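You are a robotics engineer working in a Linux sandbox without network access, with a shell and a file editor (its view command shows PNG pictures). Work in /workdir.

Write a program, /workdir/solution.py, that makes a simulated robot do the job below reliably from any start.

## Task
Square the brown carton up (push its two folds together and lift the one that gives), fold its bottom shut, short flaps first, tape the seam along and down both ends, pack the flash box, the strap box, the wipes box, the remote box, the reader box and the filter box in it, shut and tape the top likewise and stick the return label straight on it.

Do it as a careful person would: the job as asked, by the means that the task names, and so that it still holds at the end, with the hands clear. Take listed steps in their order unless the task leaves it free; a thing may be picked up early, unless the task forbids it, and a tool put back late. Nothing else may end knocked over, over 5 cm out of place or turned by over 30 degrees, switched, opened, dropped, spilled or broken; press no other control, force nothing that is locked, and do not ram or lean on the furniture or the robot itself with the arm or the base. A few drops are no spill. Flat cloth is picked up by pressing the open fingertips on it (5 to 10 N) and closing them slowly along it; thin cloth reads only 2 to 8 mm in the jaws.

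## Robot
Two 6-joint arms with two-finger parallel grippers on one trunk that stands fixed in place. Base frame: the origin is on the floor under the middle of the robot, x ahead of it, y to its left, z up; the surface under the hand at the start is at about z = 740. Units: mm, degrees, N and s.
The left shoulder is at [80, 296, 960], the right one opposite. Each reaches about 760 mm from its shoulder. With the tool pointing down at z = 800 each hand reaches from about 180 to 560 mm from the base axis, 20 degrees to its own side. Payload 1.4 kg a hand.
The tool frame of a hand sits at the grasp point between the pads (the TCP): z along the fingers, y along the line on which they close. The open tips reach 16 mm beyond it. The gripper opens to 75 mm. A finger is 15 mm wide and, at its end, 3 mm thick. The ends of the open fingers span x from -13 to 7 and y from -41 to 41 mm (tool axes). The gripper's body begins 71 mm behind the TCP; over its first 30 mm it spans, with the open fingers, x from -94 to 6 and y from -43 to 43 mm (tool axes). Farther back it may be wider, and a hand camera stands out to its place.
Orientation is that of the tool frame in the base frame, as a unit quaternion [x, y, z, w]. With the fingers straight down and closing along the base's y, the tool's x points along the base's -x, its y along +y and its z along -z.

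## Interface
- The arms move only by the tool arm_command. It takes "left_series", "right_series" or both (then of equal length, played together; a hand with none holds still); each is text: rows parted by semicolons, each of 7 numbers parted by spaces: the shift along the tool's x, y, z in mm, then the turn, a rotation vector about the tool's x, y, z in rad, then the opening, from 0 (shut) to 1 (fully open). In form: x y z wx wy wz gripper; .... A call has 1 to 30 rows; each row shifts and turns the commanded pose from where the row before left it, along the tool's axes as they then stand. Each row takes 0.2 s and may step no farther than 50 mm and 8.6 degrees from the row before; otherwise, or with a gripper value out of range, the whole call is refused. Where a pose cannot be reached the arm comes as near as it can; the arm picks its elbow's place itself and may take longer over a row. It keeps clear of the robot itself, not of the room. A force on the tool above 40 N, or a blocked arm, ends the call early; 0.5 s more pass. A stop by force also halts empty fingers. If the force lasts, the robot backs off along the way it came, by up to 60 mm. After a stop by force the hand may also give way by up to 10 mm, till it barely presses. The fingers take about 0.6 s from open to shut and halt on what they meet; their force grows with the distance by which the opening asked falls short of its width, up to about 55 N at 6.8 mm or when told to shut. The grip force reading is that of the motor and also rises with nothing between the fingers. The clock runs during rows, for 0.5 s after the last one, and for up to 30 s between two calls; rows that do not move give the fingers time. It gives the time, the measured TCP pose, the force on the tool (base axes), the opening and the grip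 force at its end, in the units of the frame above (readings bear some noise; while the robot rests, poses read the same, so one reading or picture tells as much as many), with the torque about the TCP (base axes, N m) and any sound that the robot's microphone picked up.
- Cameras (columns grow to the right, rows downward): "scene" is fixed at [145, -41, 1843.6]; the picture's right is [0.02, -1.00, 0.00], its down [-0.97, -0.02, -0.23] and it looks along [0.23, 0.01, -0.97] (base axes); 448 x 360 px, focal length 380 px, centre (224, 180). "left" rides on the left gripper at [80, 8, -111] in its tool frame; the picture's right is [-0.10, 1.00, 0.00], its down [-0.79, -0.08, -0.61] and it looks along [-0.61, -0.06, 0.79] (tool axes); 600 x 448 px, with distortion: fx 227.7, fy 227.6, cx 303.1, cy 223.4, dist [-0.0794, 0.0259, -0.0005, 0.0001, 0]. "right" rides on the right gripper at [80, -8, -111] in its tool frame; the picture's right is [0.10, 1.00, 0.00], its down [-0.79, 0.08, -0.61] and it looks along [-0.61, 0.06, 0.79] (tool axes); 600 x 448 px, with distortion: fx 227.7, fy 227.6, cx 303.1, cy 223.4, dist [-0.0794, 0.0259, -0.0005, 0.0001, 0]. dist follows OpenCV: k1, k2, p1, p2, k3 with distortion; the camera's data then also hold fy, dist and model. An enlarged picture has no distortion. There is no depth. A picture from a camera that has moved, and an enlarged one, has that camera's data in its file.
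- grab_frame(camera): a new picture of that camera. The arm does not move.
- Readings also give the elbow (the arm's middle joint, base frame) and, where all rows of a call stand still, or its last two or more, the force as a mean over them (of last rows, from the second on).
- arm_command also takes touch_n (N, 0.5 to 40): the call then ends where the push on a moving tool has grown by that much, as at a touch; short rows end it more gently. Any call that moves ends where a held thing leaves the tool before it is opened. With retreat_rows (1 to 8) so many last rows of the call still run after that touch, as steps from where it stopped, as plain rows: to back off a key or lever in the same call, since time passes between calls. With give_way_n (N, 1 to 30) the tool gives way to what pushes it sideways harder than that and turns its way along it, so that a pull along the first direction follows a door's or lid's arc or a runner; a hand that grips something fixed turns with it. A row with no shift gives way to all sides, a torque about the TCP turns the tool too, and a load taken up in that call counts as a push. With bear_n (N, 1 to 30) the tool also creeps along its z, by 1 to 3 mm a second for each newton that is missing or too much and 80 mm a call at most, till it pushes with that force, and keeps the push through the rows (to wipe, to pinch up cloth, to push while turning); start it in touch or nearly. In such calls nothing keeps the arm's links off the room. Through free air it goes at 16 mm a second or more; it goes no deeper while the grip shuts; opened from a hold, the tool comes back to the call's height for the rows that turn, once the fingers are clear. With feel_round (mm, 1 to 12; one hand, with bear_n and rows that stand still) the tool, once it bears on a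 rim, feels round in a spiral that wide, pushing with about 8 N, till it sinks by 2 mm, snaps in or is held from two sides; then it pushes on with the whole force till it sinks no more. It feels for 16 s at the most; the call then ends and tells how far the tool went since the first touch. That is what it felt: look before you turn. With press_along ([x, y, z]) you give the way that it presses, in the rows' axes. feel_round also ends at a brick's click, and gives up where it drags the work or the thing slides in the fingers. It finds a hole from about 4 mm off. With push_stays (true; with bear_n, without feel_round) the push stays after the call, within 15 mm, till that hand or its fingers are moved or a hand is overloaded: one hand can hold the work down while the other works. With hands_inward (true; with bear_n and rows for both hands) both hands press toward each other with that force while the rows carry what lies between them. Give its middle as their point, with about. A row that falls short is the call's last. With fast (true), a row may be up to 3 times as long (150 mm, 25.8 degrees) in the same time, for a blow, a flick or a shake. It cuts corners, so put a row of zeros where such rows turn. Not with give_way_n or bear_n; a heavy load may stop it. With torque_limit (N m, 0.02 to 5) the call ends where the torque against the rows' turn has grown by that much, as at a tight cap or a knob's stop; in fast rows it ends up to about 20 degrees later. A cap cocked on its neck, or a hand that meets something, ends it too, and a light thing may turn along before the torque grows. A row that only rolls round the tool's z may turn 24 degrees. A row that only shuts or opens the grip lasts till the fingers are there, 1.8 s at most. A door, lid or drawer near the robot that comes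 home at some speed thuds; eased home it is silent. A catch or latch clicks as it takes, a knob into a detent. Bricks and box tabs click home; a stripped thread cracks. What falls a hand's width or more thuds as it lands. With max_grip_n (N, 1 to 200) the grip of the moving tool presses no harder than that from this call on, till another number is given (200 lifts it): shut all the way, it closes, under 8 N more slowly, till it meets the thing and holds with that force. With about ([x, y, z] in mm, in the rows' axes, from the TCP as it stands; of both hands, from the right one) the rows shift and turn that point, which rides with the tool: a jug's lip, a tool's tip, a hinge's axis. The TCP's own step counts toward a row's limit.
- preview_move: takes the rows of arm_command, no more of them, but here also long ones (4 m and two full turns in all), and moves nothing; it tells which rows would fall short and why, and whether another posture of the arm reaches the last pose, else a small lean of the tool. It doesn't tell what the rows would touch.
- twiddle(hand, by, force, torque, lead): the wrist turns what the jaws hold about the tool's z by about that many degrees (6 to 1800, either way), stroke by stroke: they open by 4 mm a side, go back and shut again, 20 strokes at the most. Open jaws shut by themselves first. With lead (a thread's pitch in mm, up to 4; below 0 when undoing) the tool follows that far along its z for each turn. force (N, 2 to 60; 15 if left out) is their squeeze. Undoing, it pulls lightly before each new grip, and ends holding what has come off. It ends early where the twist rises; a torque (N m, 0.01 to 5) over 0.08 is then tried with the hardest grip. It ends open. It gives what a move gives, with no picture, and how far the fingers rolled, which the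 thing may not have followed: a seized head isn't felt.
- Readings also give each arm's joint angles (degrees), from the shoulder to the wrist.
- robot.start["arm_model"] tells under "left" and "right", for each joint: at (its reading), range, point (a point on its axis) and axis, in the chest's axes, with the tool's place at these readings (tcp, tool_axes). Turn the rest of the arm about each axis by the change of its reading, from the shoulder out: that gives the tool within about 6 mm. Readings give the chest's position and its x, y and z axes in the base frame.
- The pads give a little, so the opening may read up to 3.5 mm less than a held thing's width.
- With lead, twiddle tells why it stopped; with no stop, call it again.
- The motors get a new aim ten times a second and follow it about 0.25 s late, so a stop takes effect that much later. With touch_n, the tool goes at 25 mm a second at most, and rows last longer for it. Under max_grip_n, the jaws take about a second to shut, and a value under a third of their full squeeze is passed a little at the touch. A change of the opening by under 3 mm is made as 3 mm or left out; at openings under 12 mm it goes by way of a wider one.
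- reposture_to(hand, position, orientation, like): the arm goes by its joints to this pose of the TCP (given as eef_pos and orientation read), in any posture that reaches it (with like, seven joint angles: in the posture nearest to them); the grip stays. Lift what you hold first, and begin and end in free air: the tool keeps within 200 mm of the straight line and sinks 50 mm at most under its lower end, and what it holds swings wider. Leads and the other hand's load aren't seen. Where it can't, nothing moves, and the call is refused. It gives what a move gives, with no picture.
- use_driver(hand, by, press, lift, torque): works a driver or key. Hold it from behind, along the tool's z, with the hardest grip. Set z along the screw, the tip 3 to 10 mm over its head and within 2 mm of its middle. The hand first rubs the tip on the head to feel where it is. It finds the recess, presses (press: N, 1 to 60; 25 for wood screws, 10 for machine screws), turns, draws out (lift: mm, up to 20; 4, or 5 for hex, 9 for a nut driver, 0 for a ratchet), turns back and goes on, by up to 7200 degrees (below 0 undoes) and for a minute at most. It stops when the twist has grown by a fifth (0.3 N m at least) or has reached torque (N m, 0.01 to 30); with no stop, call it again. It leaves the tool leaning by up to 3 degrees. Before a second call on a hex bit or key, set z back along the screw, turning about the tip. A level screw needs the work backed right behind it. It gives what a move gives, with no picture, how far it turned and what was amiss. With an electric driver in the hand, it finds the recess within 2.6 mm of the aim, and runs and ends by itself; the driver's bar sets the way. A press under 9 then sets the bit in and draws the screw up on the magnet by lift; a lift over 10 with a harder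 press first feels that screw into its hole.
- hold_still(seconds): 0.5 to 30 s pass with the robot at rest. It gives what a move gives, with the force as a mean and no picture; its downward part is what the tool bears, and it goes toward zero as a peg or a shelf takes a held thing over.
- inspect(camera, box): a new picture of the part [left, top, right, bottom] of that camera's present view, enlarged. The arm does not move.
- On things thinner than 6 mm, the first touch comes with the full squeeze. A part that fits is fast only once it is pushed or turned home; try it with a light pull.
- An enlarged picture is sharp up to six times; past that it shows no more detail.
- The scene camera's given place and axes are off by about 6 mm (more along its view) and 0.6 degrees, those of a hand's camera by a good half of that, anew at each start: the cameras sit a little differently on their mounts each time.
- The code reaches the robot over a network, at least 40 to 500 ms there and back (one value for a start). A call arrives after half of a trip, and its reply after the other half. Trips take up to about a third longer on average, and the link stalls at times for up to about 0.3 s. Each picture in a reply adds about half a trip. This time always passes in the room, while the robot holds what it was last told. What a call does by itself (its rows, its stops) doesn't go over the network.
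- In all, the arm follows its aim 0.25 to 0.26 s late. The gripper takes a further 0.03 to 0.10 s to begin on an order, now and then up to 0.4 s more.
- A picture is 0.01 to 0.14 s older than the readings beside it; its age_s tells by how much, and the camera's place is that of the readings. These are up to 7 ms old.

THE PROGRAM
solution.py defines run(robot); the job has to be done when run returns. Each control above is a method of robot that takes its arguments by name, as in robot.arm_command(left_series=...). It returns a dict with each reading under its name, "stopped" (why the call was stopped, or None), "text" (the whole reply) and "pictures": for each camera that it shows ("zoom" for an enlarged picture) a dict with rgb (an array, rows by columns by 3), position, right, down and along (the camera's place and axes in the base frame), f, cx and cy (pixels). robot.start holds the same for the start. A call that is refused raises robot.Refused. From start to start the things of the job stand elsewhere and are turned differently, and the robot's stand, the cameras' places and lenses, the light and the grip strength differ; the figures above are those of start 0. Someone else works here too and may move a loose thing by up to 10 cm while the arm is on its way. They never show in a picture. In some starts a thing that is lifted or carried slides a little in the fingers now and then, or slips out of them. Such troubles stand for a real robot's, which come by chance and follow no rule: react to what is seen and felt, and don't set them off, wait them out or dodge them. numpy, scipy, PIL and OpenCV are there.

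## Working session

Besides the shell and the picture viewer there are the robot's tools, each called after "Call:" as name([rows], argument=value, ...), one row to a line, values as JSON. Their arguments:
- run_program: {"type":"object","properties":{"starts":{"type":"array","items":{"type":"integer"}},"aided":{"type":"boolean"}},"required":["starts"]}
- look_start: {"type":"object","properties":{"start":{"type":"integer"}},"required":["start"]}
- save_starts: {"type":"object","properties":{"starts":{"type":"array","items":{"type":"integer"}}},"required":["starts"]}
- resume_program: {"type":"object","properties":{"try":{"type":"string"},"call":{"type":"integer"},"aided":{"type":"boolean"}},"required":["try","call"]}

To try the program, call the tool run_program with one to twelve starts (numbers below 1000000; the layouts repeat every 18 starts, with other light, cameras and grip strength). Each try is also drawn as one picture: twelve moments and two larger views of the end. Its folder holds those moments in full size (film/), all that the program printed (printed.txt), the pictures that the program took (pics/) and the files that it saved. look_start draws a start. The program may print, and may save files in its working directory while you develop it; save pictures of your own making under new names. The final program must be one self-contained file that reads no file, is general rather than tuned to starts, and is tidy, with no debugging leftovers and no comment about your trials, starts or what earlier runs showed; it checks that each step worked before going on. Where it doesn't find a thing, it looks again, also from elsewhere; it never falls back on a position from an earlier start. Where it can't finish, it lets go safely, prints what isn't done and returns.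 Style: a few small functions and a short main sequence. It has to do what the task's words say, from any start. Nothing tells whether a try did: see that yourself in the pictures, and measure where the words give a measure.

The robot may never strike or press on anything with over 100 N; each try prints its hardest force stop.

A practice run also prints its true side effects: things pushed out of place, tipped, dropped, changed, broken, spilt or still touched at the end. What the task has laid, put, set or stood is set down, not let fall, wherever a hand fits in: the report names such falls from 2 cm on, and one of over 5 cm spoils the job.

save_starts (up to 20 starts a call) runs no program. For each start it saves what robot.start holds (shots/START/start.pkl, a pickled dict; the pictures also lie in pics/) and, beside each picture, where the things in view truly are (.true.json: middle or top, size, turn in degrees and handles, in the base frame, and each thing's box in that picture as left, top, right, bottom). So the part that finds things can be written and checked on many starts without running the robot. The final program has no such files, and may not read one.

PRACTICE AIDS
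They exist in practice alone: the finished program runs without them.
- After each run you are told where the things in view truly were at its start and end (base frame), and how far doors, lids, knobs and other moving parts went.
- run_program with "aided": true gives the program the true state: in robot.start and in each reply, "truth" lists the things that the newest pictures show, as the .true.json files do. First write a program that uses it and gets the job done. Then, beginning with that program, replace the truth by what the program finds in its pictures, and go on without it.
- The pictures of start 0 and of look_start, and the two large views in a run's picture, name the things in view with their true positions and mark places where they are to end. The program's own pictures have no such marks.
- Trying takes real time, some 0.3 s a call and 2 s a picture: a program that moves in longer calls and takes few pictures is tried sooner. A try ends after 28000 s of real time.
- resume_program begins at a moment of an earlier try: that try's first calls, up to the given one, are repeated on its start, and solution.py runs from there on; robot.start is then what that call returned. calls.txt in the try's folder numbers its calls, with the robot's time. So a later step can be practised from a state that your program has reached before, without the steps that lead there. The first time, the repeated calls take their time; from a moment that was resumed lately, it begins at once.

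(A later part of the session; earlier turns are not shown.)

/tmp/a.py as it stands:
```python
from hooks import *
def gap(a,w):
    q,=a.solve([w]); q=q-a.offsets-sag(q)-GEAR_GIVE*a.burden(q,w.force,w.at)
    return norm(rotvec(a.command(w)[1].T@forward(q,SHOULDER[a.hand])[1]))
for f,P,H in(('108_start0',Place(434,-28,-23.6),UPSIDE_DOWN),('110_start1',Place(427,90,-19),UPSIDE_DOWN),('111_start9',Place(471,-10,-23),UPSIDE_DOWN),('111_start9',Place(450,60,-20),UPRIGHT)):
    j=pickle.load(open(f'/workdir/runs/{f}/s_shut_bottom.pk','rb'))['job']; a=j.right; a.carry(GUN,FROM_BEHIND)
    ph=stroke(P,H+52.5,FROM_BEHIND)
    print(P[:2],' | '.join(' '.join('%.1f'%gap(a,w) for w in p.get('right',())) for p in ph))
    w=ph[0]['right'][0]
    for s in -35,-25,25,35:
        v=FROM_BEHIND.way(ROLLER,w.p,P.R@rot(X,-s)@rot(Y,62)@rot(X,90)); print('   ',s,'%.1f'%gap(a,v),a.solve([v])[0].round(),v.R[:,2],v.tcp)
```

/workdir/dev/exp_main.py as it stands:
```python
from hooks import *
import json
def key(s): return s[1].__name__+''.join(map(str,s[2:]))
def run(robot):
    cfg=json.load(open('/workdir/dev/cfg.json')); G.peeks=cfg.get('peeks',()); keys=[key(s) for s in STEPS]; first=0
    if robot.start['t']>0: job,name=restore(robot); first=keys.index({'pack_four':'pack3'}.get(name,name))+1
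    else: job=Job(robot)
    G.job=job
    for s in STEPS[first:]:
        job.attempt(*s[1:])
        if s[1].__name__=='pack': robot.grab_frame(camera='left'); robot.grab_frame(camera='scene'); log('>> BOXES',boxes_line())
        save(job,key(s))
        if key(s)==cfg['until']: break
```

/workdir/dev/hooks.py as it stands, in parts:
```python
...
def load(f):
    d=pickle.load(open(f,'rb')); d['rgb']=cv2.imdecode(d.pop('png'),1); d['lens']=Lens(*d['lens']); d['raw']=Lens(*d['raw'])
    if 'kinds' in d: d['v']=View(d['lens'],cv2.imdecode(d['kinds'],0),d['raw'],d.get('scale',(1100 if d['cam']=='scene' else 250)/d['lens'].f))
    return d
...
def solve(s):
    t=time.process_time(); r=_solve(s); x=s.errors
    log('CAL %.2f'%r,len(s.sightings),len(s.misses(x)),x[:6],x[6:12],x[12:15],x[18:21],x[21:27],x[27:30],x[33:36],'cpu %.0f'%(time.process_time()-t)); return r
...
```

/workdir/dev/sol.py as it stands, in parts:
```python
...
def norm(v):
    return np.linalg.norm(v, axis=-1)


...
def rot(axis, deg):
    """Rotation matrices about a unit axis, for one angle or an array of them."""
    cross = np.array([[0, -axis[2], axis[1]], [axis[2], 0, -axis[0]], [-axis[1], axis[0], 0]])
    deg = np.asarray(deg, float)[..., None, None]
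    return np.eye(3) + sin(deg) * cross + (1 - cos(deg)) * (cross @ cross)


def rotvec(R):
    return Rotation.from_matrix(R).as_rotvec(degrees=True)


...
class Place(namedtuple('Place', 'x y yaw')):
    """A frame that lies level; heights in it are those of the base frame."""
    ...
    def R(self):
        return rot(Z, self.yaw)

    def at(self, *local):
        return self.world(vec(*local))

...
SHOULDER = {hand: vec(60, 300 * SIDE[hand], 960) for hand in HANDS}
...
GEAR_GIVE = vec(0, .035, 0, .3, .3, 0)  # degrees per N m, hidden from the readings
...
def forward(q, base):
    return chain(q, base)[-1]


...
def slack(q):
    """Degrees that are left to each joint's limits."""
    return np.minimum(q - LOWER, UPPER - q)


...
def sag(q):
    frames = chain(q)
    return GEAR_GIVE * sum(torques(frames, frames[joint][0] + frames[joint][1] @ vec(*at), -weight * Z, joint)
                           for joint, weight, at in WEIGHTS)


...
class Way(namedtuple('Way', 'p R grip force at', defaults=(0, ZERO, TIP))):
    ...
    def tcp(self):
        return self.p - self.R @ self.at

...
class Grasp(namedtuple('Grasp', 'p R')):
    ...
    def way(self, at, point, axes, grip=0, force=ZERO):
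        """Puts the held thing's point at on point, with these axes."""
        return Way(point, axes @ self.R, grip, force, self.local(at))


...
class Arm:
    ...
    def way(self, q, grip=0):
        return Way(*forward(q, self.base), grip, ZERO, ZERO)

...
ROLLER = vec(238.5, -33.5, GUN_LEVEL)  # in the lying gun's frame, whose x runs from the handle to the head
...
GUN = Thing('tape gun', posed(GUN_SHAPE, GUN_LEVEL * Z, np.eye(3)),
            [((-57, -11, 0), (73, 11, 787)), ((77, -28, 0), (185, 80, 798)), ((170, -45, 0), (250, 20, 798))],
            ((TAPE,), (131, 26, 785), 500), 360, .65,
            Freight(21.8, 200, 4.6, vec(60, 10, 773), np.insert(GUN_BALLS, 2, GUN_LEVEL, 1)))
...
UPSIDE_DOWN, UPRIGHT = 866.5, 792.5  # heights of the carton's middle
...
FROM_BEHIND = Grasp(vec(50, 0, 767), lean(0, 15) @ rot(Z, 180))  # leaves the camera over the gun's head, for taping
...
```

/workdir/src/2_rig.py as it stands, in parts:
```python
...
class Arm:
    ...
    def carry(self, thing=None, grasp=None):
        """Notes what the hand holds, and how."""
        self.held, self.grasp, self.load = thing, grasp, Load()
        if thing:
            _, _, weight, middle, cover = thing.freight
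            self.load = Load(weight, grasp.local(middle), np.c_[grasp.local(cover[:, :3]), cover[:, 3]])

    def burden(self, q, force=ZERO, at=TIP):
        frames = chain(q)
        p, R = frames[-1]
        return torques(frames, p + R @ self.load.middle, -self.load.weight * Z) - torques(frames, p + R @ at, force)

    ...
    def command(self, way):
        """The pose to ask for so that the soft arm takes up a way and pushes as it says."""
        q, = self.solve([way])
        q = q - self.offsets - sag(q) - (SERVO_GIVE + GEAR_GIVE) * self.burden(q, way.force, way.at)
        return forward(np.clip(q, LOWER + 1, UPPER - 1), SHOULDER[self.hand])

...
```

```bash
cd /workdir/dev; cat > /tmp/b.py <<'E'
from hooks import *
def gap(a,w):
    q,=a.solve([w]); s=slack(q-a.offsets).min(); q=q-a.offsets-sag(q)-GEAR_GIVE*a.burden(q,w.force,w.at)
    return norm(rotvec(a.command(w)[1].T@forward(q,SHOULDER[a.hand])[1])),s
J=[]
for f,P,H in(('108_start0',Place(434,-28,-23.6),UPSIDE_DOWN),('110_start1',Place(427,90,-19),UPSIDE_DOWN),('111_start9',Place(471,-10,-23),UPSIDE_DOWN),('111_start9',Place(450,60,-20),UPRIGHT)):
    j=pickle.load(open(f'/workdir/runs/{f}/s_shut_bottom.pk','rb'))['job']; a=j.right; a.carry(GUN,FROM_BEHIND); J.append((a,P,H))
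for al,up,st in [(150,55,62),(150,55,70),(150,40,75),(160,10,78),(165,-10,80),(160,-30,82),(140,-41,82),(150,0,70),(100,70,40),(60,70,30),(130,60,30),(150,40,20),(0,70,40),(150,55,45)]:
    out=[]
    for a,P,H in J:
        w=FROM_BEHIND.way(ROLLER,P.at(al,0,H+52.5+up),P.R@rot(Y,st)@rot(X,90))
        out.append('%.1f/%3.0f'%gap(a,w))
    print(al,up,st,*out, w.tcp.round())
E
PYTHONPATH=.:$PYTHONPATH python3 /tmp/b.py; cat hooks.py | head -150
```

```text
150 55 62 9.2/ 47 9.6/ 51 9.4/ 46 9.6/ 52 [ 536.   31. 1082.]
150 55 70 8.7/ 42 9.2/ 36 8.9/ 41 9.2/ 47 [ 561.   22. 1089.]
150 40 75 8.4/ 39 9.0/ 31 8.6/ 38 8.9/ 44 [ 576.   16. 1076.]
160 10 78 8.2/ 37 8.8/ 32 8.4/ 36 8.7/ 41 [ 595.    9. 1046.]
165 -10 80 8.1/ 35 8.7/ 32 8.3/ 35 8.6/ 40 [ 606.    5. 1026.]
160 -30 82 7.9/ 35 8.6/ 36 8.1/ 34 8.5/ 39 [ 608.    5. 1006.]
140 -41 82 8.0/ 36 8.6/ 46 8.2/ 35 8.5/ 41 [589.  12. 995.]
150 0 70 8.7/ 42 9.3/ 53 8.9/ 41 9.2/ 47 [ 561.   22. 1034.]
100 70 40 9.8/ 48 9.8/ 65 9.9/ 56 9.8/ 48 [ 429.   70. 1062.]
60 70 30 9.3/ 35 9.2/ 53 9.6/ 42 9.3/ 38 [ 369.   91. 1038.]
130 60 30 9.9/ 38 9.8/ 56 10.1/ 46 9.9/ 42 [ 435.   68. 1028.]
150 40 20 9.9/ 27 9.8/ 46 10.1/ 35 9.8/ 26 [436.  67. 981.]
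0 70 40 9.0/ 42 9.0/ 60 9.3/ 48 9.1/ 42 [ 335.  104. 1062.]
150 55 45 9.8/ 56 10.0/ 69 10.0/ 56 10.0/ 57 [ 489.   48. 1057.]
"""development aids: logs, saved pictures, truth"""
import pickle,sys,glob,os,time,traceback,numpy as np,cv2
import sol
from sol import *
np.set_printoptions(precision=1,suppress=True,linewidth=250)
class G: n=0; t=0; truth={}; f=None; rig=None; cpu=0; t0=time.time(); peeks=()
def log(*a):
    if G.f is None: G.f=open('log.txt','w')
    print(' '.join(str(x) for x in a).replace('[ ','[').replace('  ',' ').replace('  ',' '),file=G.f,flush=True)
class Spy:
    def __init__(s,robot): s.robot=robot; s.start=robot.start; s.Refused=robot.Refused; s.note(robot.start)
    def note(s,r):
        G.t=r.get('t',G.t); G.last=r
        for t in r.get('truth',[]): G.truth[t['name']]=dict(t,n=G.n)
    def __getattr__(s,name):
        def f(**k):
            G.n+=1; r=getattr(s.robot,name)(**k); s.note(r); return r
        return f
def where():
    return '/'.join([f.name for f in traceback.extract_stack() if f.filename.endswith(('sol.py','exp.py')) and f.name not in('run','play','move','go','picture','view','note','looks','<listcomp>','attempt','<lambda>','do')][-3:])
def state(rig,arms,extra=''):
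    r=G.last; more={k:v for k,v in r.items() if not k.startswith(('left','right','chest','stop')) and k not in('t','text','pictures','truth')}
    more.update({k:v for k,v in r.items() if 'out of reach' in k})
    for a in arms:
        at=a.aim.at if a.aim.at.any() else TIP; p=a.point(at)
        log(f'#{G.n} t={G.t} {where()} {a.hand[0]} p{p} e{p-a.aim.tcp-a.aim.R@at} F{a.force} w{a.width} q{a.q.round().astype(int)}',(r.get('stopped') or '')[:70],more or '',extra); more=''
_play=Rig.play
def play(s,rows,options):
    for a in rows:
        q=a.solve([w for w,_ in rows[a]])-a.offsets; m=slack(q).min(-1)
        if m.min()<0: log('LIMIT',where(),a.hand,round(m.min()),q[m.argmin()])
    r=_play(s,rows,options); state(s,rows); return r
Rig.play=play
_pic=Rig.picture
def picture(s,points,camera):
    r=_pic(s,points,camera); G.rgb=r[0]
    if 'finger_shots' in where(): dump(s,View(r[1],np.zeros(r[0].shape[:2],'uint8'),*r[2:]),camera)
    return r
Rig.picture=picture
def dump(s,v,camera):
    pickle.dump(dict(png=cv2.imencode('.png',G.rgb)[1],kinds=cv2.imencode('.png',v.kinds)[1],lens=tuple(v.lens),raw=tuple(v.given),scale=v.scale,cam=camera,where=where(),truth=dict(G.truth),n=G.n,wood=s.wood.get(camera),
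        arms={h:dict(q=a.q,joints=a.joints(),width=a.width,reading=a.reading,held=a.load.balls,force=a.force) for h,a in s.arms.items()}),open(f'p{G.n:04d}_{camera}.pkl','wb'))
_view=Rig.view
def view_(s,points,camera='scene'):
    v=_view(s,points,camera); dump(s,v,camera); return v
Rig.view=view_
def load(f):
    d=pickle.load(open(f,'rb')); d['rgb']=cv2.imdecode(d.pop('png'),1); d['lens']=Lens(*d['lens']); d['raw']=Lens(*d['raw'])
    if 'kinds' in d: d['v']=View(d['lens'],cv2.imdecode(d['kinds'],0),d['raw'],d.get('scale',(1100 if d['cam']=='scene' else 250)/d['lens'].f))
    return d
TRUE={'tray':('loan tray',90),'carton':('brown carton',90),'tape gun':('red tape gun',0),'label feeder':('return label',90)}
def true_place(name):
    k,off=TRUE.get(name,(name,90)); t=G.truth.get(k)
    return t and Place(*(t['handles'][0] if 'gun' in k else t['centre'])[:2],t['yaw']+off).moved(0,-75*(name=='carton'))
_note=Bench.note
def note(s,thing,place):
    t=true_place(thing.name); d=None if t is None else vec(place.x-t.x,place.y-t.y,wrap(place.yaw-t.yaw,180))
    log(f'@{G.n} {where()} {thing.name}',vec(*place),'' if d is None else f'off{d}'); return _note(s,thing,place)
Bench.note=note
_solve=Calibration.solve
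def solve(s):
    t=time.process_time(); r=_solve(s); x=s.errors
    log('CAL %.2f'%r,len(s.sightings),len(s.misses(x)),x[:6],x[6:12],x[12:15],x[18:21],x[21:27],x[27:30],x[33:36],'cpu %.0f'%(time.process_time()-t)); return r
Calibration.solve=solve
def save(job,name):
    job.wait(); r=job.robot; job.robot=None
    pickle.dump(dict(job=job,n=G.n,truth=G.truth,name=name,key=keyof(G.last)),open(f's_{name}.pk','wb')); job.robot=r; log(f'=== {name} call {G.n} t={G.t} cpu {time.process_time():.0f} wall {time.time()-G.t0:.0f}')
def keyof(r): return vec(r['t'],*r['left_eef_pos'],*r['right_eef_pos'])
def restore(robot):
    best=None
    for f in sorted(glob.glob('/workdir/runs/*/s_*.pk'),reverse=True):
        try: d=pickle.load(open(f,'rb'))
        except Exception: continue
        miss=norm(np.r_[d['job'].left.reading[0],d['job'].right.reading[0]]-keyof(robot.start)[1:])+(abs(d['key'][0]-robot.start['t']) if 'key' in d else .3)
        if best is None or miss<best[0]: best=miss,d,f
        if miss<.6: break
    miss,d,f=best; log('RESTORED',f,'miss %.1f'%miss); job=d['job']; job.robot=robot; G.n=d['n']; G.truth=d['truth']
    if 'key' not in d and d['name'] in('prepare','turn_gun'): job.note(FLAT,job.places['carton'].moved(0,-75))
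    for a in job.arms.values():
        a.read(robot.start)
        if not hasattr(a,'held'): a.carry()
        if not hasattr(a,'unsure'): a.unsure=True
    job.heard=''
    return job,d['name']
def shots(run,start=None,cam='*'):
    fs=glob.glob(f'/workdir/runs/{run:03d}_start{"*" if start is None else start}/p[0-9]*_{cam}.pkl')
    return sorted((load(f) for f in fs),key=lambda d:d['n'])
def montage(ims,cols=4,h=300,out='m',names=None):
    ims=[cv2.resize(i,(int(i.shape[1]*h/i.shape[0]),h),interpolation=cv2.INTER_AREA if i.shape[0]>h else cv2.INTER_CUBIC) for i in ims]; w=max(i.shape[1] for i in ims)
    m=np.zeros((h*((len(ims)+cols-1)//cols),w*min(cols,len(ims)),3),'uint8')
    for k,i in enumerate(ims):
        m[k//cols*h:k//cols*h+h,k%cols*w:k%cols*w+i.shape[1]]=i
        if names: cv2.putText(m,str(names[k]),(k%cols*w+2,k//cols*h+12),0,.4,(0,255,255))
    cv2.imwrite(f'/workdir/pics/{out}.png',m[...,::-1])
PAL=np.array([(255,0,255),(220,200,160),(140,90,50),(255,140,0),(0,130,130),(255,0,0),(0,200,0),(0,0,255),(255,255,0),(128,128,128),(0,0,0),(255,255,255),(150,210,210)],'uint8')
def start(n): return pickle.load(open(f'/workdir/shots/{n}/start.pkl','rb'))
def draw(rgb,lens,shape,k=2):
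    im=cv2.resize(rgb,None,fx=k,fy=k,interpolation=cv2.INTER_CUBIC)
    for p,_ in shape: cv2.polylines(im,[cv2.convexHull((lens.project(p)*16*k-8).astype(np.int32))],True,(0,255,255),1,cv2.LINE_AA,4)
    return im
def truth_line():
    T={k:v for k,v in G.truth.items() if v['n']>G.n-4}
    s=' '.join(''.join(w[0] for w in k.split()[2:])+'=%.0f'%v['now'] for k,v in sorted(T.items()) if 'now' in v and abs(v['now'])>2.5 and not k.endswith(('back wall','right wall')))
    c=T.get('brown carton'); i=T.get('brown carton inside')
    return s+(f" in{vec(*i['top'])} {i['yaw']}" if i else f" front{vec(*c['centre'])} {c['yaw']}" if c else '')
def note2(s,thing,place):
    if thing.name!='carton' or thing is FLAT: return note(s,thing,place)
    log(f'@{G.n} {where()} carton',vec(*place),truth_line() if 'find' in where() else ''); return _note(s,thing,place)
Bench.note=note2
_spot=Bench.spot
def spot(s,forms,views,starts,*a):
    r=_spot(s,forms,views,starts,*a)
    if starts and not r:
        p=search(views,forms[0].shape,starts); sh=placed(forms[0].shape,*p); log(f'?{G.n} {where()} {forms[0].name} rejected',vec(*p),['%.2f/%.2f'%(v.seen(sh),v.match(sh)) for v in views])
    return r
Bench.spot=spot

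def peek(job,tag=''):
    job.robot.grab_frame(camera='scene'); log('>>',tag,truth_line())
def resumed(run,st,name):
    f=f'/workdir/runs/{run:03d}_start{st}/s_{name}.pk'; open('/workdir/dev/from','w').write(f); print(f'{run:03d}_start{st}',pickle.load(open(f,'rb'))['n'])

_do=Planner.do
def do(s,*phases):
    for p in phases:
        _do(s,p)
        if any(k in [f.name for f in traceback.extract_stack()] for k in G.peeks) and not any(k in where() for k in('steer','approach')): peek(s)
Planner.do=do

def boxes_line():
    i=G.truth['brown carton inside']; P=Place(*i['top'][:2],i['yaw']).facing(G.job.places['carton'].yaw)
    return ' '.join(f"{b.name[:3]}{P.local(vec(*t['centre'])).round()}{wrap(t['yaw']+90-P.yaw,180):.0f}/{t.get('tilt')}" for b in BOXES for t in [G.truth.get(b.name)] if t and t['n']>G.n-3 and norm(P.local(vec(*t['centre']))[:2])<170)

_recover=Planner.recover
def recover(s):
    e=sys.exc_info(); log('FAIL',' < '.join(f'{f.name}:{f.lineno}' for f in traceback.extract_tb(e[2])[:0:-1] if f.filename.endswith('sol.py')),e[1]); peek(s); return _recover(s)
Planner.recover=recover
_check=Planner.check_grasp
def check(s,hand,*near):
    a=s.arms[hand]; g=a.grasp; _check(s,hand,*near); t=G.truth.get({"label":"return label"}.get(a.held.name) or TRUE.get(a.held.name,(a.held.name,))[0]); p,R=a.grasp.pose(*a.pose()); p0,R0=g.pose(*a.pose())
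    c=vec(94,17,769) if 'gun' in a.held.name else a.held.freight.middle
    log(f'GRASP@{G.n}',a.held.name,g.local(a.grasp.p),rotvec(g.R.T@a.grasp.R),'true-was',vec(*t['centre'])-p0-R0@c,'true-now',vec(*t['centre'])-p-R@c,'tilt',t.get('tilt'),'age',G.n-t['n'])
Planner.check_grasp=check
_stays=Bench.stays
def stays(s,name,near):
    r=_stays(s,name,near)
    if not r: log(f'MOVED@{G.n}',name,true_place(name) and vec(*true_place(name)),vec(*s.places[name]))
    return r
Bench.stays=stays
View.__new__.__defaults__=(1,)
```

```bash
cd /workdir; tools/ed <<'E'
sub(("def gun(along, up, steep, push=0, down=0, aside=0):\n        axes = place.R @ rot(X, -aside) @ rot(Y, steep) @ rot(X, 90)","def gun(along, up, steep, push=0, down=0):\n        axes = place.R @ rot(Y, steep) @ rot(X, 90)"),
("right=[gun(150, 55, 62, aside=-25)]),\n            dict(right=[gun(150, 0, 70), gun(140, -41, 82)]),","right=[gun(158, 12, 78)]),\n            dict(right=[gun(150, -15, 80), gun(140, -41, 82)]),"))
E
cd dev; sed -i '/^    w=ph/,$d' /tmp/a.py; PYTHONPATH=.:$PYTHONPATH python3 /tmp/a.py; cd ..; grep -n "seal\|travel" runs/110_start1/log.txt | grep -i "seal" | cut -c1-170 | head -50
```

```text
(434, -28) 8.2 | 8.1 8.0 | 8.0 22.3 | 22.1 8.1 8.4 4.6 6.4 7.8 |  | 6.7 4.8 7.5 6.9 6.7 14.7 14.8 | 16.6 | 7.6 | 7.5 7.4
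(427, 90) 8.8 | 8.7 8.6 | 8.7 20.1 | 19.9 8.8 9.0 4.9 6.3 7.1 |  | 6.2 4.8 7.9 7.5 7.3 15.1 15.1 | 17.0 | 8.0 | 7.9 7.8
(471, -10) 8.4 | 8.3 8.2 | 8.2 22.1 | 21.9 8.3 8.6 4.7 6.5 8.0 |  | 7.3 5.6 8.1 7.6 7.4 15.2 15.2 | 17.9 | 8.1 | 8.0 7.9
(450, 60) 8.7 | 8.6 8.5 | 8.5 21.4 | 21.2 8.7 8.9 4.8 6.4 7.5 |  | 6.7 5.2 7.9 7.5 7.3 15.3 15.3 | 17.5 | 7.9 | 7.9 7.9
179:@266 tape_bottom/seal/find carton [428.7 89.3 -18.2] lbf=86 lw=87 in[434. 91. 911.] -18.0
180:@267 seal/approach/find carton [428.7 89.3 -18.2] lbf=86 lw=87 in[434. 91. 911.] -18.0
183:@273 seal/approach/find carton [427.2 90.3 -19.2] lbf=86 lw=87 rbf=87 in[434. 91. 911.] -18.0
184:#274 t=443.8 tape_bottom/seal/approach l p[452.9 202.7 1031.3] e[1.9 -1.6 -0.7] F[-1.5 -0.7 -0.2] w0.0 q[7 31 67 76 53 -2] 
185:#274 t=443.8 tape_bottom/seal/approach r p[374.2 -11.3 1029.9] e[-1. 2.6 -2.1] F[0.6 0. 0.5] w0.0 q[25 1 112 20 -31 64] 
186:#275 t=447.3 tape_bottom/seal/approach l p[442.3 169. 981.9] e[3.7 0.6 -1.1] F[1.7 1.6 -0.1] w0.0 q[ 3 27 86 56 53 -10] 
187:#275 t=447.3 tape_bottom/seal/approach r p[385.7 21.7 980.7] e[-1.9 -0.3 -2.3] F[-0.9 -1.6 -0.7] w0.0 q[30 8 116 7 -28 68] 
188:#280 t=453.9 tape_bottom/seal l p[406.4 114. 920.3] e[6.8 2.5 1.8] F[-0.1 1.3 8.1] w0.0 q[-6 20 110 26 49 -24] 
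189:#280 t=453.9 tape_bottom/seal r p[416.8 83.3 919. ] e[-9.7 4.4 0.5] F[-0.9 -1.3 6.4] w0.0 q[34 26 107 -4 -25 71] 
190:#281 t=456.7 tape_bottom/seal l p[389.4 91.4 918.1] e[4.5 1.3 -0.9] F[1.9 1.7 14.3] w0.0 q[-8 24 108 30 56 -18] 
191:#282 t=459.1 tape_bottom/seal r p[407.1 32.6 1003.7] e[-1.9 3.8 -4.8] F[0.2 0.4 -1.2] w0.0 q[29 12 106 13 -28 68] 
192:@282 tape_bottom/seal carton [427.2 90.3 -19.2] 
196:#289 t=469.0 seal/take/approach r p[256.2 -335.5 829.2] e[-2.1 4.3 -0.9] F[0. 0. 0.6] w60.2 q[17 -5 147 40 16 -83] 
197:#290 t=472.8 seal/take/approach r p[259.9 -346.5 751.4] e[-0.4 4.7 1.3] F[0.8 -1.3 0.2] w60.2 q[14 14 154 13 17 -86] 
198:#294 t=475.3 tape_bottom/seal/take r p[257.7 -347.3 750.8] e[-2.6 3.9 0.7] F[0.3 0.1 0.6] w21.8 q[14 14 154 14 17 -86] 
199:#295 t=477.7 tape_bottom/seal/take r p[256.2 -336.3 838.3] e[-2.1 3.4 -1.8] F[-0.1 -0.1 -4.4] w21.8 q[17 -6 145 43 17 -83] 
200:@298 tape_bottom/seal/find carton [423.7 89.3 -18.2] bbf=89 fbf=90 lbf=90 lw=91 rbf=90 in[434. 87. 911.] -19.0
201:#299 t=484.3 tape_bottom/seal/travel r p[561.5 46.3 976.7] e[-4.8 3.8 2.7] F[-2.2 -0.4 -5.7] w21.8 q[34 21 71 12 -29 -35] 
203:#303 t=486.7 tape_bottom/seal l p[389.1 90.7 918.8] e[7.8 2.3 -0.2] F[2.2 0.2 13.2] w0.0 q[-9 23 110 27 55 -19] 
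204:#303 t=486.7 tape_bottom/seal r p[562.1 47.5 978.8] e[-4.2 5. 4.8] F[0.4 -0.6 -3. ] w21.8 q[34 21 71 11 -29 -35] 
205:#304 t=489.0 tape_bottom/seal r p[554.8 49.9 880.9] e[-2. 4.3 2.9] F[-1.3 -1.3 -4.4] w21.8 q[26 35 66 7 -41 -21] 
206:#305 t=495.6 tape_bottom/seal l p[388.6 89. 918.9] e[7.3 0.6 -0.1] F[1.9 0. 13.1] w0.0 q[-9 22 110 26 54 -20] {'heard': 'rip, rip, rip'} 
207:#305 t=495.6 tape_bottom/seal r p[524.4 59.9 933.1] e[-3.5 4.8 -3.1] F[1.3 -0.3 -3.4] w21.8 q[30 27 67 13 -37 -22] 
208:#306 t=502.4 tape_bottom/seal l p[388.7 89.2 918.6] e[7.4 0.7 -0.4] F[2.1 0.9 13.8] w0.0 q[-9 22 110 26 54 -20] {'heard': 'rip, rip, rip'} 
209:#306 t=502.4 tape_bottom/seal r p[466.8 74.1 922.4] e[-3.3 -0. -8.1] F[0.8 1.4 2.3] w21.8 q[44 10 96 -2 -20 -30] 
210:#307 t=505.0 tape_bottom/seal l p[388.6 89. 918.9] e[7.3 0.6 -0.1] F[2. 0.2 13.6] w0.0 q[-9 22 110 26 54 -20] {'heard': 'rip'} 
211:#307 t=505.0 tape_bottom/seal r p[449.5 79.4 922.5] e[-2.7 -0.5 -8. ] F[0.2 1. 3.2] w21.8 q[50 6 104 -7 -12 -34] 
212:#308 t=509.0 tape_bottom/seal l p[419.2 142.2 917.6] e[-1.1 -0.8 -1.4] F[-0.8 2. 14.2] w0.0 q[-1 32 95 48 56 -4] 
213:#309 t=515.7 tape_bottom/seal l p[419.8 143.3 917.9] e[-0.5 0.3 -1.1] F[-0.1 0.3 12.7] w0.0 q[-1 32 95 48 56 -4] {'heard': 'rip, rip, rip, rip, rip'} 
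214:#309 t=515.7 tape_bottom/seal r p[368.3 105.1 924.8] e[-1.9 -1.7 -5.7] F[1.7 0.2 4.1] w21.8 q[70 0 116 -15 10 -40] 
215:#310 t=522.4 tape_bottom/seal l p[419.7 143.1 918.1] e[-0.6 0.1 -0.9] F[-0.9 0.6 12. ] w0.0 q[-1 32 95 48 56 -4] {'heard': 'rip, rip'} 
216:#310 t=522.4 tape_bottom/seal r p[298.1 136.8 925.1] e[-5.9 8.2 4.5] F[-0.1 0.3 -4.1] w21.8 q[88 4 119 -26 28 -45] 
217:#311 t=526.7 tape_bottom/seal l p[417. 142.8 915.5] e[-3.3 -0.2 -3.5] F[3.9 -0.5 20.5] w0.0 q[-1 32 95 47 56 -4] {'heard': 'rip, rip'} 
218:#311 t=526.7 tape_bottom/seal r p[318.6 121.4 882.7] e[10.4 -5.8 13.7] F[-7.1 3.7 -2. ] w21.8 q[87 10 127 -40 30 -49] 
219:#312 t=529.3 tape_bottom/seal r p[319.9 122.5 876.8] e[11.7 -4.7 7.8] F[-8.3 2.4 -2.8] w21.8 q[79 4 124 -28 19 -37] {'heard': 'rip, snap'} 
220:#313 t=530.7 tape_bottom/seal l p[419.4 143.1 918. ] e[-0.9 0.1 -1. ] F[-0.7 0.3 12.7] w0.0 q[-1 32 95 47 57 -4] 
221:#313 t=530.7 tape_bottom/seal r p[285.2 140.9 873.3] e[-5.5 8. -0.7] F[-0.1 -0.4 -4.2] w21.8 q[82 4 122 -26 19 -34] 
222:#314 t=533.5 tape_bottom/seal l p[438.9 197.6 991. ] e[-0.1 -2.4 2. ] F[-2.5 -1. -1. ] w0.0 q[7 36 72 78 58 11] 
223:#314 t=533.5 tape_bottom/seal r p[276.6 146.1 967.7] e[-4.7 10. -1.3] F[0.3 2.4 -3.4] w21.8 q[85 0 105 -6 22 -35] 
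227:#320 t=545.5 seal/lay_gun/lay r p[258.7 -342.3 750.6] e[-1. 6. 0.2] F[-0.9 1.3 0.4] w21.8 q[17 16 153 13 19 -83] 
228:#321 t=546.4 seal/lay_gun/lay r p[259. -342.4 750.3] e[-0.8 5.9 2.9] F[-0.3 5. 11.7] w21.8 q[17 16 153 14 19 -83] 
229:#322 t=547.5 seal/lay_gun/lay r p[259.2 -343.1 748. ] e[-0.6 5.2 0.6] F[0.9 -0.5 -0.9] w59.9 q[17 17 153 12 20 -82] 
230:#323 t=549.6 seal/lay_gun/lay r p[256.3 -330.5 826.1] e[-0.9 3.7 -1.3] F[0.5 -0.1 -1.1] w59.9 q[21 -2 147 39 20 -78] 
231:@323 seal/lay_gun/lay tape gun [251. -299.6 -79.8] off[-6. -9.6 0.2]
233:@326 seal/expect/find carton [423.7 87.3 -18.7] fbf=90 lbf=90 lw=91 in[433. 87. 911.] -19.0
429:@598 tape_top/seal/find carton [429. 72.5 -18.1] in[440. 74. 748.] -18.0
430:@599 seal/approach/find carton [430. 72.5 -18.6] in[440. 74. 748.] -18.0
433:@605 seal/approach/find carton [429. 72.5 -18.8] lbf=90 ltf=60 lw=91 rtf=88 in[440. 74. 748.] -18.0
434:#606 t=1022.1 tape_top/seal/approach l p[385.5 116.8 955.7] e[2.3 -1. 2.7] F[-0.4 -0.2 0.4] w0.0 q[-33 10 96 50 -11 -7] 
435:#606 t=1022.1 tape_top/seal/approach r p[375.1 -28.1 958.6] e[-2.5 3.8 0.6] F[1.4 0.6 -0.7] w0.0 q[23 4 125 4 -33 61] 
```

```bash
cd /workdir; cp dev/exp_main.py dev/exp.py; tools/build; (tools/feas > /tmp/feas.txt 2>&1 &) ; cat tools/feas; cat solution.py
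```

```text
#!/bin/bash
cd /workdir/dev; (python3 feas.py 0 1 2 3 4 5 6 7 8 > /tmp/f1 &  python3 feas.py 9 10 11 12 13 14 15 16 17 > /tmp/f2; wait); cat /tmp/f1 /tmp/f2
import sys, traceback; sys.path.insert(0,'/workdir/dev')
import hooks, exp
def run(robot):
    try: exp.run(hooks.Spy(robot))
    except Exception: hooks.log('EXC',' < '.join(f'{f.name}:{f.lineno}' for f in traceback.extract_tb(sys.exc_info()[2])[:1:-1]),traceback.format_exc().strip().split('\n')[-1])
```

Call:
resume_program(try="111_start9", call=243, aided=true)

```text
start 9: the program ran to its end; ended at 1257 s after 401 calls; force stops 0; side effects: rt remote on the floor; rt tray was pushed out of place; rt remote was dropped, not set down; picture: runs/121_start9/film.png
truly, at the start (base frame, mm): brown carton middle [542.0, 69.0, 742.0], turned -105.0 degrees; flash box middle [675.0, 360.0, 764.0], turned -88.0 degrees; brown carton inside top [499.0, 81.0, 818.0], turned -105.0 degrees; strap box middle [678.0, 270.0, 760.0], turned -88.0 degrees; wipes box middle [470.0, 352.0, 758.0], turned -88.0 degrees; remote box middle [465.0, 262.0, 757.0], turned -88.0 degrees; reader box middle [568.0, 266.0, 755.0], turned -88.0 degrees; filter box middle [570.0, 356.0, 754.0], turned -88.0 degrees; return label middle [607.0, -470.0, 815.0], turned -84.0 degrees; brown carton back bottom flap middle [418.0, -53.0, 751.0], turned to 0.0 degrees (shut 90.0, open 0.0); brown carton right bottom flap middle [412.0, -87.0, 744.0], turned to -0.0 degrees (shut 90.0, open 0.0); brown carton back wall middle [503.0, -76.0, 751.0], turned to 178.0 degrees (shut 90.0, open 0.0); brown carton front bottom flap middle [457.0, 92.0, 742.0], turned to 0.0 degrees (shut 90.0, open 0.0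); brown carton left bottom flap middle [469.0, 125.0, 748.0], turned to 0.0 degrees (shut 90.0, open 0.0); brown carton back top flap middle [589.0, -99.0, 751.0], turned to 0.0 degrees (shut 90.0, open 0.0); brown carton left wall middle [551.0, 103.0, 748.0], turned to 2.0 degrees (shut 90.0, open 0.0)
truly, at the end (base frame, mm): brown carton middle [520.0, 177.0, 792.0], turned -164.0 degrees; flash box middle [536.0, 312.0, 767.0], turned -75.0 degrees; brown carton inside top [500.0, 251.0, 748.0], turned -164.0 degrees; strap box middle [553.0, 266.0, 763.0], turned -74.0 degrees; wipes box middle [565.0, 267.0, 793.0], turned -74.0 degrees; remote box middle [16.0, 498.0, 13.0], turned 16.0 degrees; reader box middle [546.0, 439.0, 755.0], turned -78.0 degrees; filter box middle [533.0, 528.0, 754.0], turned -78.0 degrees; return label middle [607.0, -470.0, 815.0], turned -84.0 degrees; red tape gun middle [403.0, -472.0, 769.0], turned 57.0 degrees; brown carton back top flap middle [476.0, 325.0, 881.0], turned to -0.5 degrees (shut 90.0, open 0.0); brown carton right top flap middle [391.0, 221.0, 877.0], turned to 1.3 degrees (shut 90.0, open 0.0); brown carton right wall middle [391.0, 221.0, 792.0], turned to 88.9 degrees (shut 90.0, open 0.0); brown carton back wall middle [476.0, 325.0, 792.0], turned to 91.1 degrees (shut 90.0, open 0.0); brown carton right bottom flap middle [427.0, 232.0, 745.0], turned to 89.8 degrees (shut 90.0, open 0.0); loan tray middle [542.0, 486.0, 746.0], turned -78.0 degrees
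truly, parts that move: brown carton back bottom flap turns from 90 (shut) to 0 (open) degrees: 0 at the start, -2 to 90.4 on the way, 90 at the end; brown carton right bottom flap turns from 90 (shut) to 0 (open) degrees: -0 at the start, -0 to 91.4 on the way, 89.8 at the end; brown carton back wall turns from 90 (shut) to 0 (open) degrees: 178 at the start, 91 to 178 on the way, 91.1 at the end; brown carton front bottom flap turns from 90 (shut) to 0 (open) degrees: 0 at the start, 0 to 90.4 on the way, 90.1 at the end; brown carton left bottom flap turns from 90 (shut) to 0 (open) degrees: 0 at the start, 0 to 92.1 on the way, 89.8 at the end; brown carton back top flap turns from 90 (shut) to 0 (open) degrees: 0 at the start, -1.7 to 3.1 on the way, -0.5 at the end; brown carton left wall turns from 90 (shut) to 0 (open) degrees: 2 at the start, 2 to 89 on the way, 88.9 at the end; brown carton right wall turns from 90 (shut) to 0 (open) degrees: 88.5 at the start, 87.4 to 89 on the way, 88.9 at the end
```

```bash
cd /workdir; tools/sm 121; cat /tmp/feas.txt | cut -c1-200; grep -n "===\|FAIL\|MOVED\|GRASP\|BOXES\|EXC" runs/121_start9/log.txt | cut -c1-220
```

```text
== 121_start9 last: pack2 call 491 t=936.3 cpu 31 wall 534 |  rej 27
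 after pack2: LIMIT pack left -8 [-33.9 61.2 11.9 81.9 -15.6 -32.2]
 after pack2: #510 t=963.2 pack l p[511.9 33.8 936. ] e[-0. -0. 0.] F[1.4 -1.3 -0.3] w39.5 {'left hand out of reach, approached as far as the arm can': "row 2 (row 2: the arm can't take that
 after pack2: FAIL do:1459 < pack:1755 a hand was stopped
 after pack2: LIMIT recover left -59 [-34. 77.3 -39.2 123.1 -15.2 -31.3]
 after pack2: #513 t=967.1 recover l p[484.9 38.4 856.3] e[0. -0. -0.] F[0. 0.4 -0.3] w39.5 {'left hand out of reach, approached as far as the arm can': 'row 9 (row 9: joint 4 at its end (1 
 after pack2: FAIL find:1002 < approach:1483 < take:1504 < pack:1750 the remote box is not to be seen
 after pack2: FAIL find:1002 < approach:1483 < take:1504 < pack:1750 the remote box is not to be seen
 after pack2: FAIL find:1002 < approach:1483 < take:1504 < pack:1750 the remote box is not to be seen
Traceback (most recent call last):
  File "/workdir/dev/feas.py", line 62, in <module>
    try: step(j,*a)
         ~~~~^^^^^^
  File "/workdir/dev/sol.py", line 1600, in turn_gun
    self.take_gun_from_front()
    ~~~~~~~~~~~~~~~~~~~~~~~~^^
  File "/workdir/dev/sol.py", line 1595, in take_gun_from_front
    self.take(RIGHT, [GUN], lambda place, ahead=10: picking(RIGHT, GUN, from_front(ahead), place))
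    ~~~~~~~~~^^^^^^^^^^^^^^^^^^^^^^^^^^^^^^^^^^^^^^^^^^^^^^^^^^^^^^^^^^^^^^^^^^^^^^^^^^^^^^^^^^^^^
  File "/workdir/dev/sol.py", line 1504, in take
    shut, up = self.approach(forms, plan, free)
               ~~~~~~~~~~~~~^^^^^^^^^^^^^^^^^^^
  File "/workdir/dev/sol.py", line 1488, in approach
    self.hover(hover)
    ~~~~~~~~~~^^^^^^^
  File "/workdir/dev/sol.py", line 1475, in hover
    self.travel(hand, *phase[hand])
    ~~~~~~~~~~~^^^^^^^^^^^^^^^^^^^^
  File "/workdir/dev/sol.py", line 438, in travel
    stopped = self.go(hand, *(arm.way(q, way.grip) for q in postures[:-1]), way, step=48, turn=8.4)
  File "/workdir/dev/sol.py", line 396, in go
    return self.move(**{hand: ways}, **options)
           ~~~~~~~~~^^^^^^^^^^^^^^^^^^^^^^^^^^^
  File "/workdir/dev/feas.py", line 55, in move
    super().move(step,turn,left,right,**o)
    ~~~~~~~~~~~~^^^^^^^^^^^^^^^^^^^^^^^^^^
  File "/workdir/dev/sol.py", line 369, in move
    stopped = self.play(dict(zip(paths, zip(*rows))), options)
  File "/workdir/dev/hooks.py", line 32, in play
    r=_play(s,rows,options); state(s,rows); return r
  File "/workdir/dev/sol.py", line 383, in play
    reply = self.call('arm_command', **series, **options)
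  File "/workdir/dev/feas.py", line 43, in call
    r=super().call(name,**k); s.heard+='rip'*20+'snap'; return r
  File "/workdir/dev/sol.py", line 345, in call
    arm.read(reply)
    ~~~~~~~~^^^^^^^
  File "/workdir/dev/sol.py", line 260, in read
    self.force, self.torque = vec(*reply[hand + '_wrist_force']), vec(*reply[hand + '_wrist_torque'])
                                                                       ~~~~~^^^^^^^^^^^^^^^^^^^^^^^^
KeyError: 'left_wrist_torque'
Traceback (most recent call last):
  File "/workdir/dev/feas.py", line 62, in <module>
    try: step(j,*a)
         ~~~~^^^^^^
  File "/workdir/dev/sol.py", line 1600, in turn_gun
    self.take_gun_from_front()
    ~~~~~~~~~~~~~~~~~~~~~~~~^^
  File "/workdir/dev/sol.py", line 1595, in take_gun_from_front
    self.take(RIGHT, [GUN], lambda place, ahead=10: picking(RIGHT, GUN, from_front(ahead), place))
    ~~~~~~~~~^^^^^^^^^^^^^^^^^^^^^^^^^^^^^^^^^^^^^^^^^^^^^^^^^^^^^^^^^^^^^^^^^^^^^^^^^^^^^^^^^^^^^
  File "/workdir/dev/sol.py", line 1504, in take
    shut, up = self.approach(forms, plan, free)
               ~~~~~~~~~~~~~^^^^^^^^^^^^^^^^^^^
  File "/workdir/dev/sol.py", line 1488, in approach
    self.hover(hover)
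    ~~~~~~~~~~^^^^^^^
  File "/workdir/dev/sol.py", line 1475, in hover
    self.travel(hand, *phase[hand])
    ~~~~~~~~~~~^^^^^^^^^^^^^^^^^^^^
  File "/workdir/dev/sol.py", line 438, in travel
    stopped = self.go(hand, *(arm.way(q, way.grip) for q in postures[:-1]), way, step=48, turn=8.4)
  File "/workdir/dev/sol.py", line 396, in go
    return self.move(**{hand: ways}, **options)
           ~~~~~~~~~^^^^^^^^^^^^^^^^^^^^^^^^^^^
  File "/workdir/dev/feas.py", line 55, in move
    super().move(step,turn,left,right,**o)
    ~~~~~~~~~~~~^^^^^^^^^^^^^^^^^^^^^^^^^^
  File "/workdir/dev/sol.py", line 369, in move
    stopped = self.play(dict(zip(paths, zip(*rows))), options)
  File "/workdir/dev/hooks.py", line 32, in play
    r=_play(s,rows,options); state(s,rows); return r
  File "/workdir/dev/sol.py", line 383, in play
    reply = self.call('arm_command', **series, **options)
  File "/workdir/dev/feas.py", line 43, in call
    r=super().call(name,**k); s.heard+='rip'*20+'snap'; return r
  File "/workdir/dev/sol.py", line 345, in call
    arm.read(reply)
    ~~~~~~~~^^^^^^^
  File "/workdir/dev/sol.py", line 260, in read
    self.force, self.torque = vec(*reply[hand + '_wrist_force']), vec(*reply[hand + '_wrist_torque'])
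                                                                       ~~~~~^^^^^^^^^^^^^^^^^^^^^^^^
KeyError: 'left_wrist_torque'
44:GRASP@302 tape gun [-1.5 -0. 4. ] [0. 0. 0.] true-was [6.4 -1.2 -1.5] true-now [8. 2.7 -1. ] tilt 91 age 0
71:GRASP@321 tape gun [-1.5 -0. 2. ] [-0. 0.8 0. ] true-was [11.6 5. -3.3] true-now [11.1 4.1 -5. ] tilt 1 age 0
79:=== tape_bottom call 329 t=630.7 cpu 9 wall 223
101:=== flip_once call 352 t=676.6 cpu 12 wall 264
123:=== flip_again call 375 t=722.3 cpu 15 wall 310
132:GRASP@391 flash box [-3. 0. -1.] [0. 0. 0.] true-was [2.6 0. -4.4] true-now [4.6 -0.1 -2. ] tilt 0 age 0
145:>> BOXES fla[51. 36. 767.]1/0
146:=== pack0 call 413 t=789.5 cpu 20 wall 376
155:GRASP@429 strap box [-1. -0. -3.] [0. 1.9 -0. ] true-was [7. 1.9 -4.6] true-now [5.7 2. -1.4] tilt 1 age 0
168:>> BOXES fla[51. 36. 767.]1/0 str[55. -36. 763.]-1/0
169:=== pack1 call 451 t=856.6 cpu 25 wall 442
178:GRASP@467 wipes box [-1. 0. 1.] [0. 0.7 -0. ] true-was [4.1 1.9 -0.2] true-now [5.3 1.9 -0.6] tilt 16 age 0
193:>> BOXES fla[52. 36. 767.]1/0 str[55. -37. 763.]-2/0 wip[69. -44. 793.]2/0
194:=== pack2 call 491 t=936.3 cpu 31 wall 534
203:GRASP@507 remote box [1.5 -0. 1. ] [0. 0. 0.] true-was [5.8 2.6 0.9] true-now [5. 2.6 -0.6] tilt 17 age 0
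207:FAIL do:1459 < pack:1755 a hand was stopped
213:GRASP@518 remote box [-0.5 0. 1. ] [-0. -0.4 0. ] true-was [6.9 -0.9 0.2] true-now [7.7 -0.8 -0.7] tilt 0 age 0
235:FAIL find:1002 < approach:1483 < take:1504 < pack:1750 the remote box is not to be seen
261:FAIL find:1002 < approach:1483 < take:1504 < pack:1750 the remote box is not to be seen
286:FAIL find:1002 < approach:1483 < take:1504 < pack:1750 the remote box is not to be seen
290:EXC find:1002 < approach:1483 < take:1504 < pack:1750 < attempt:1831 sol.Failed: the remote box is not to be seen
```

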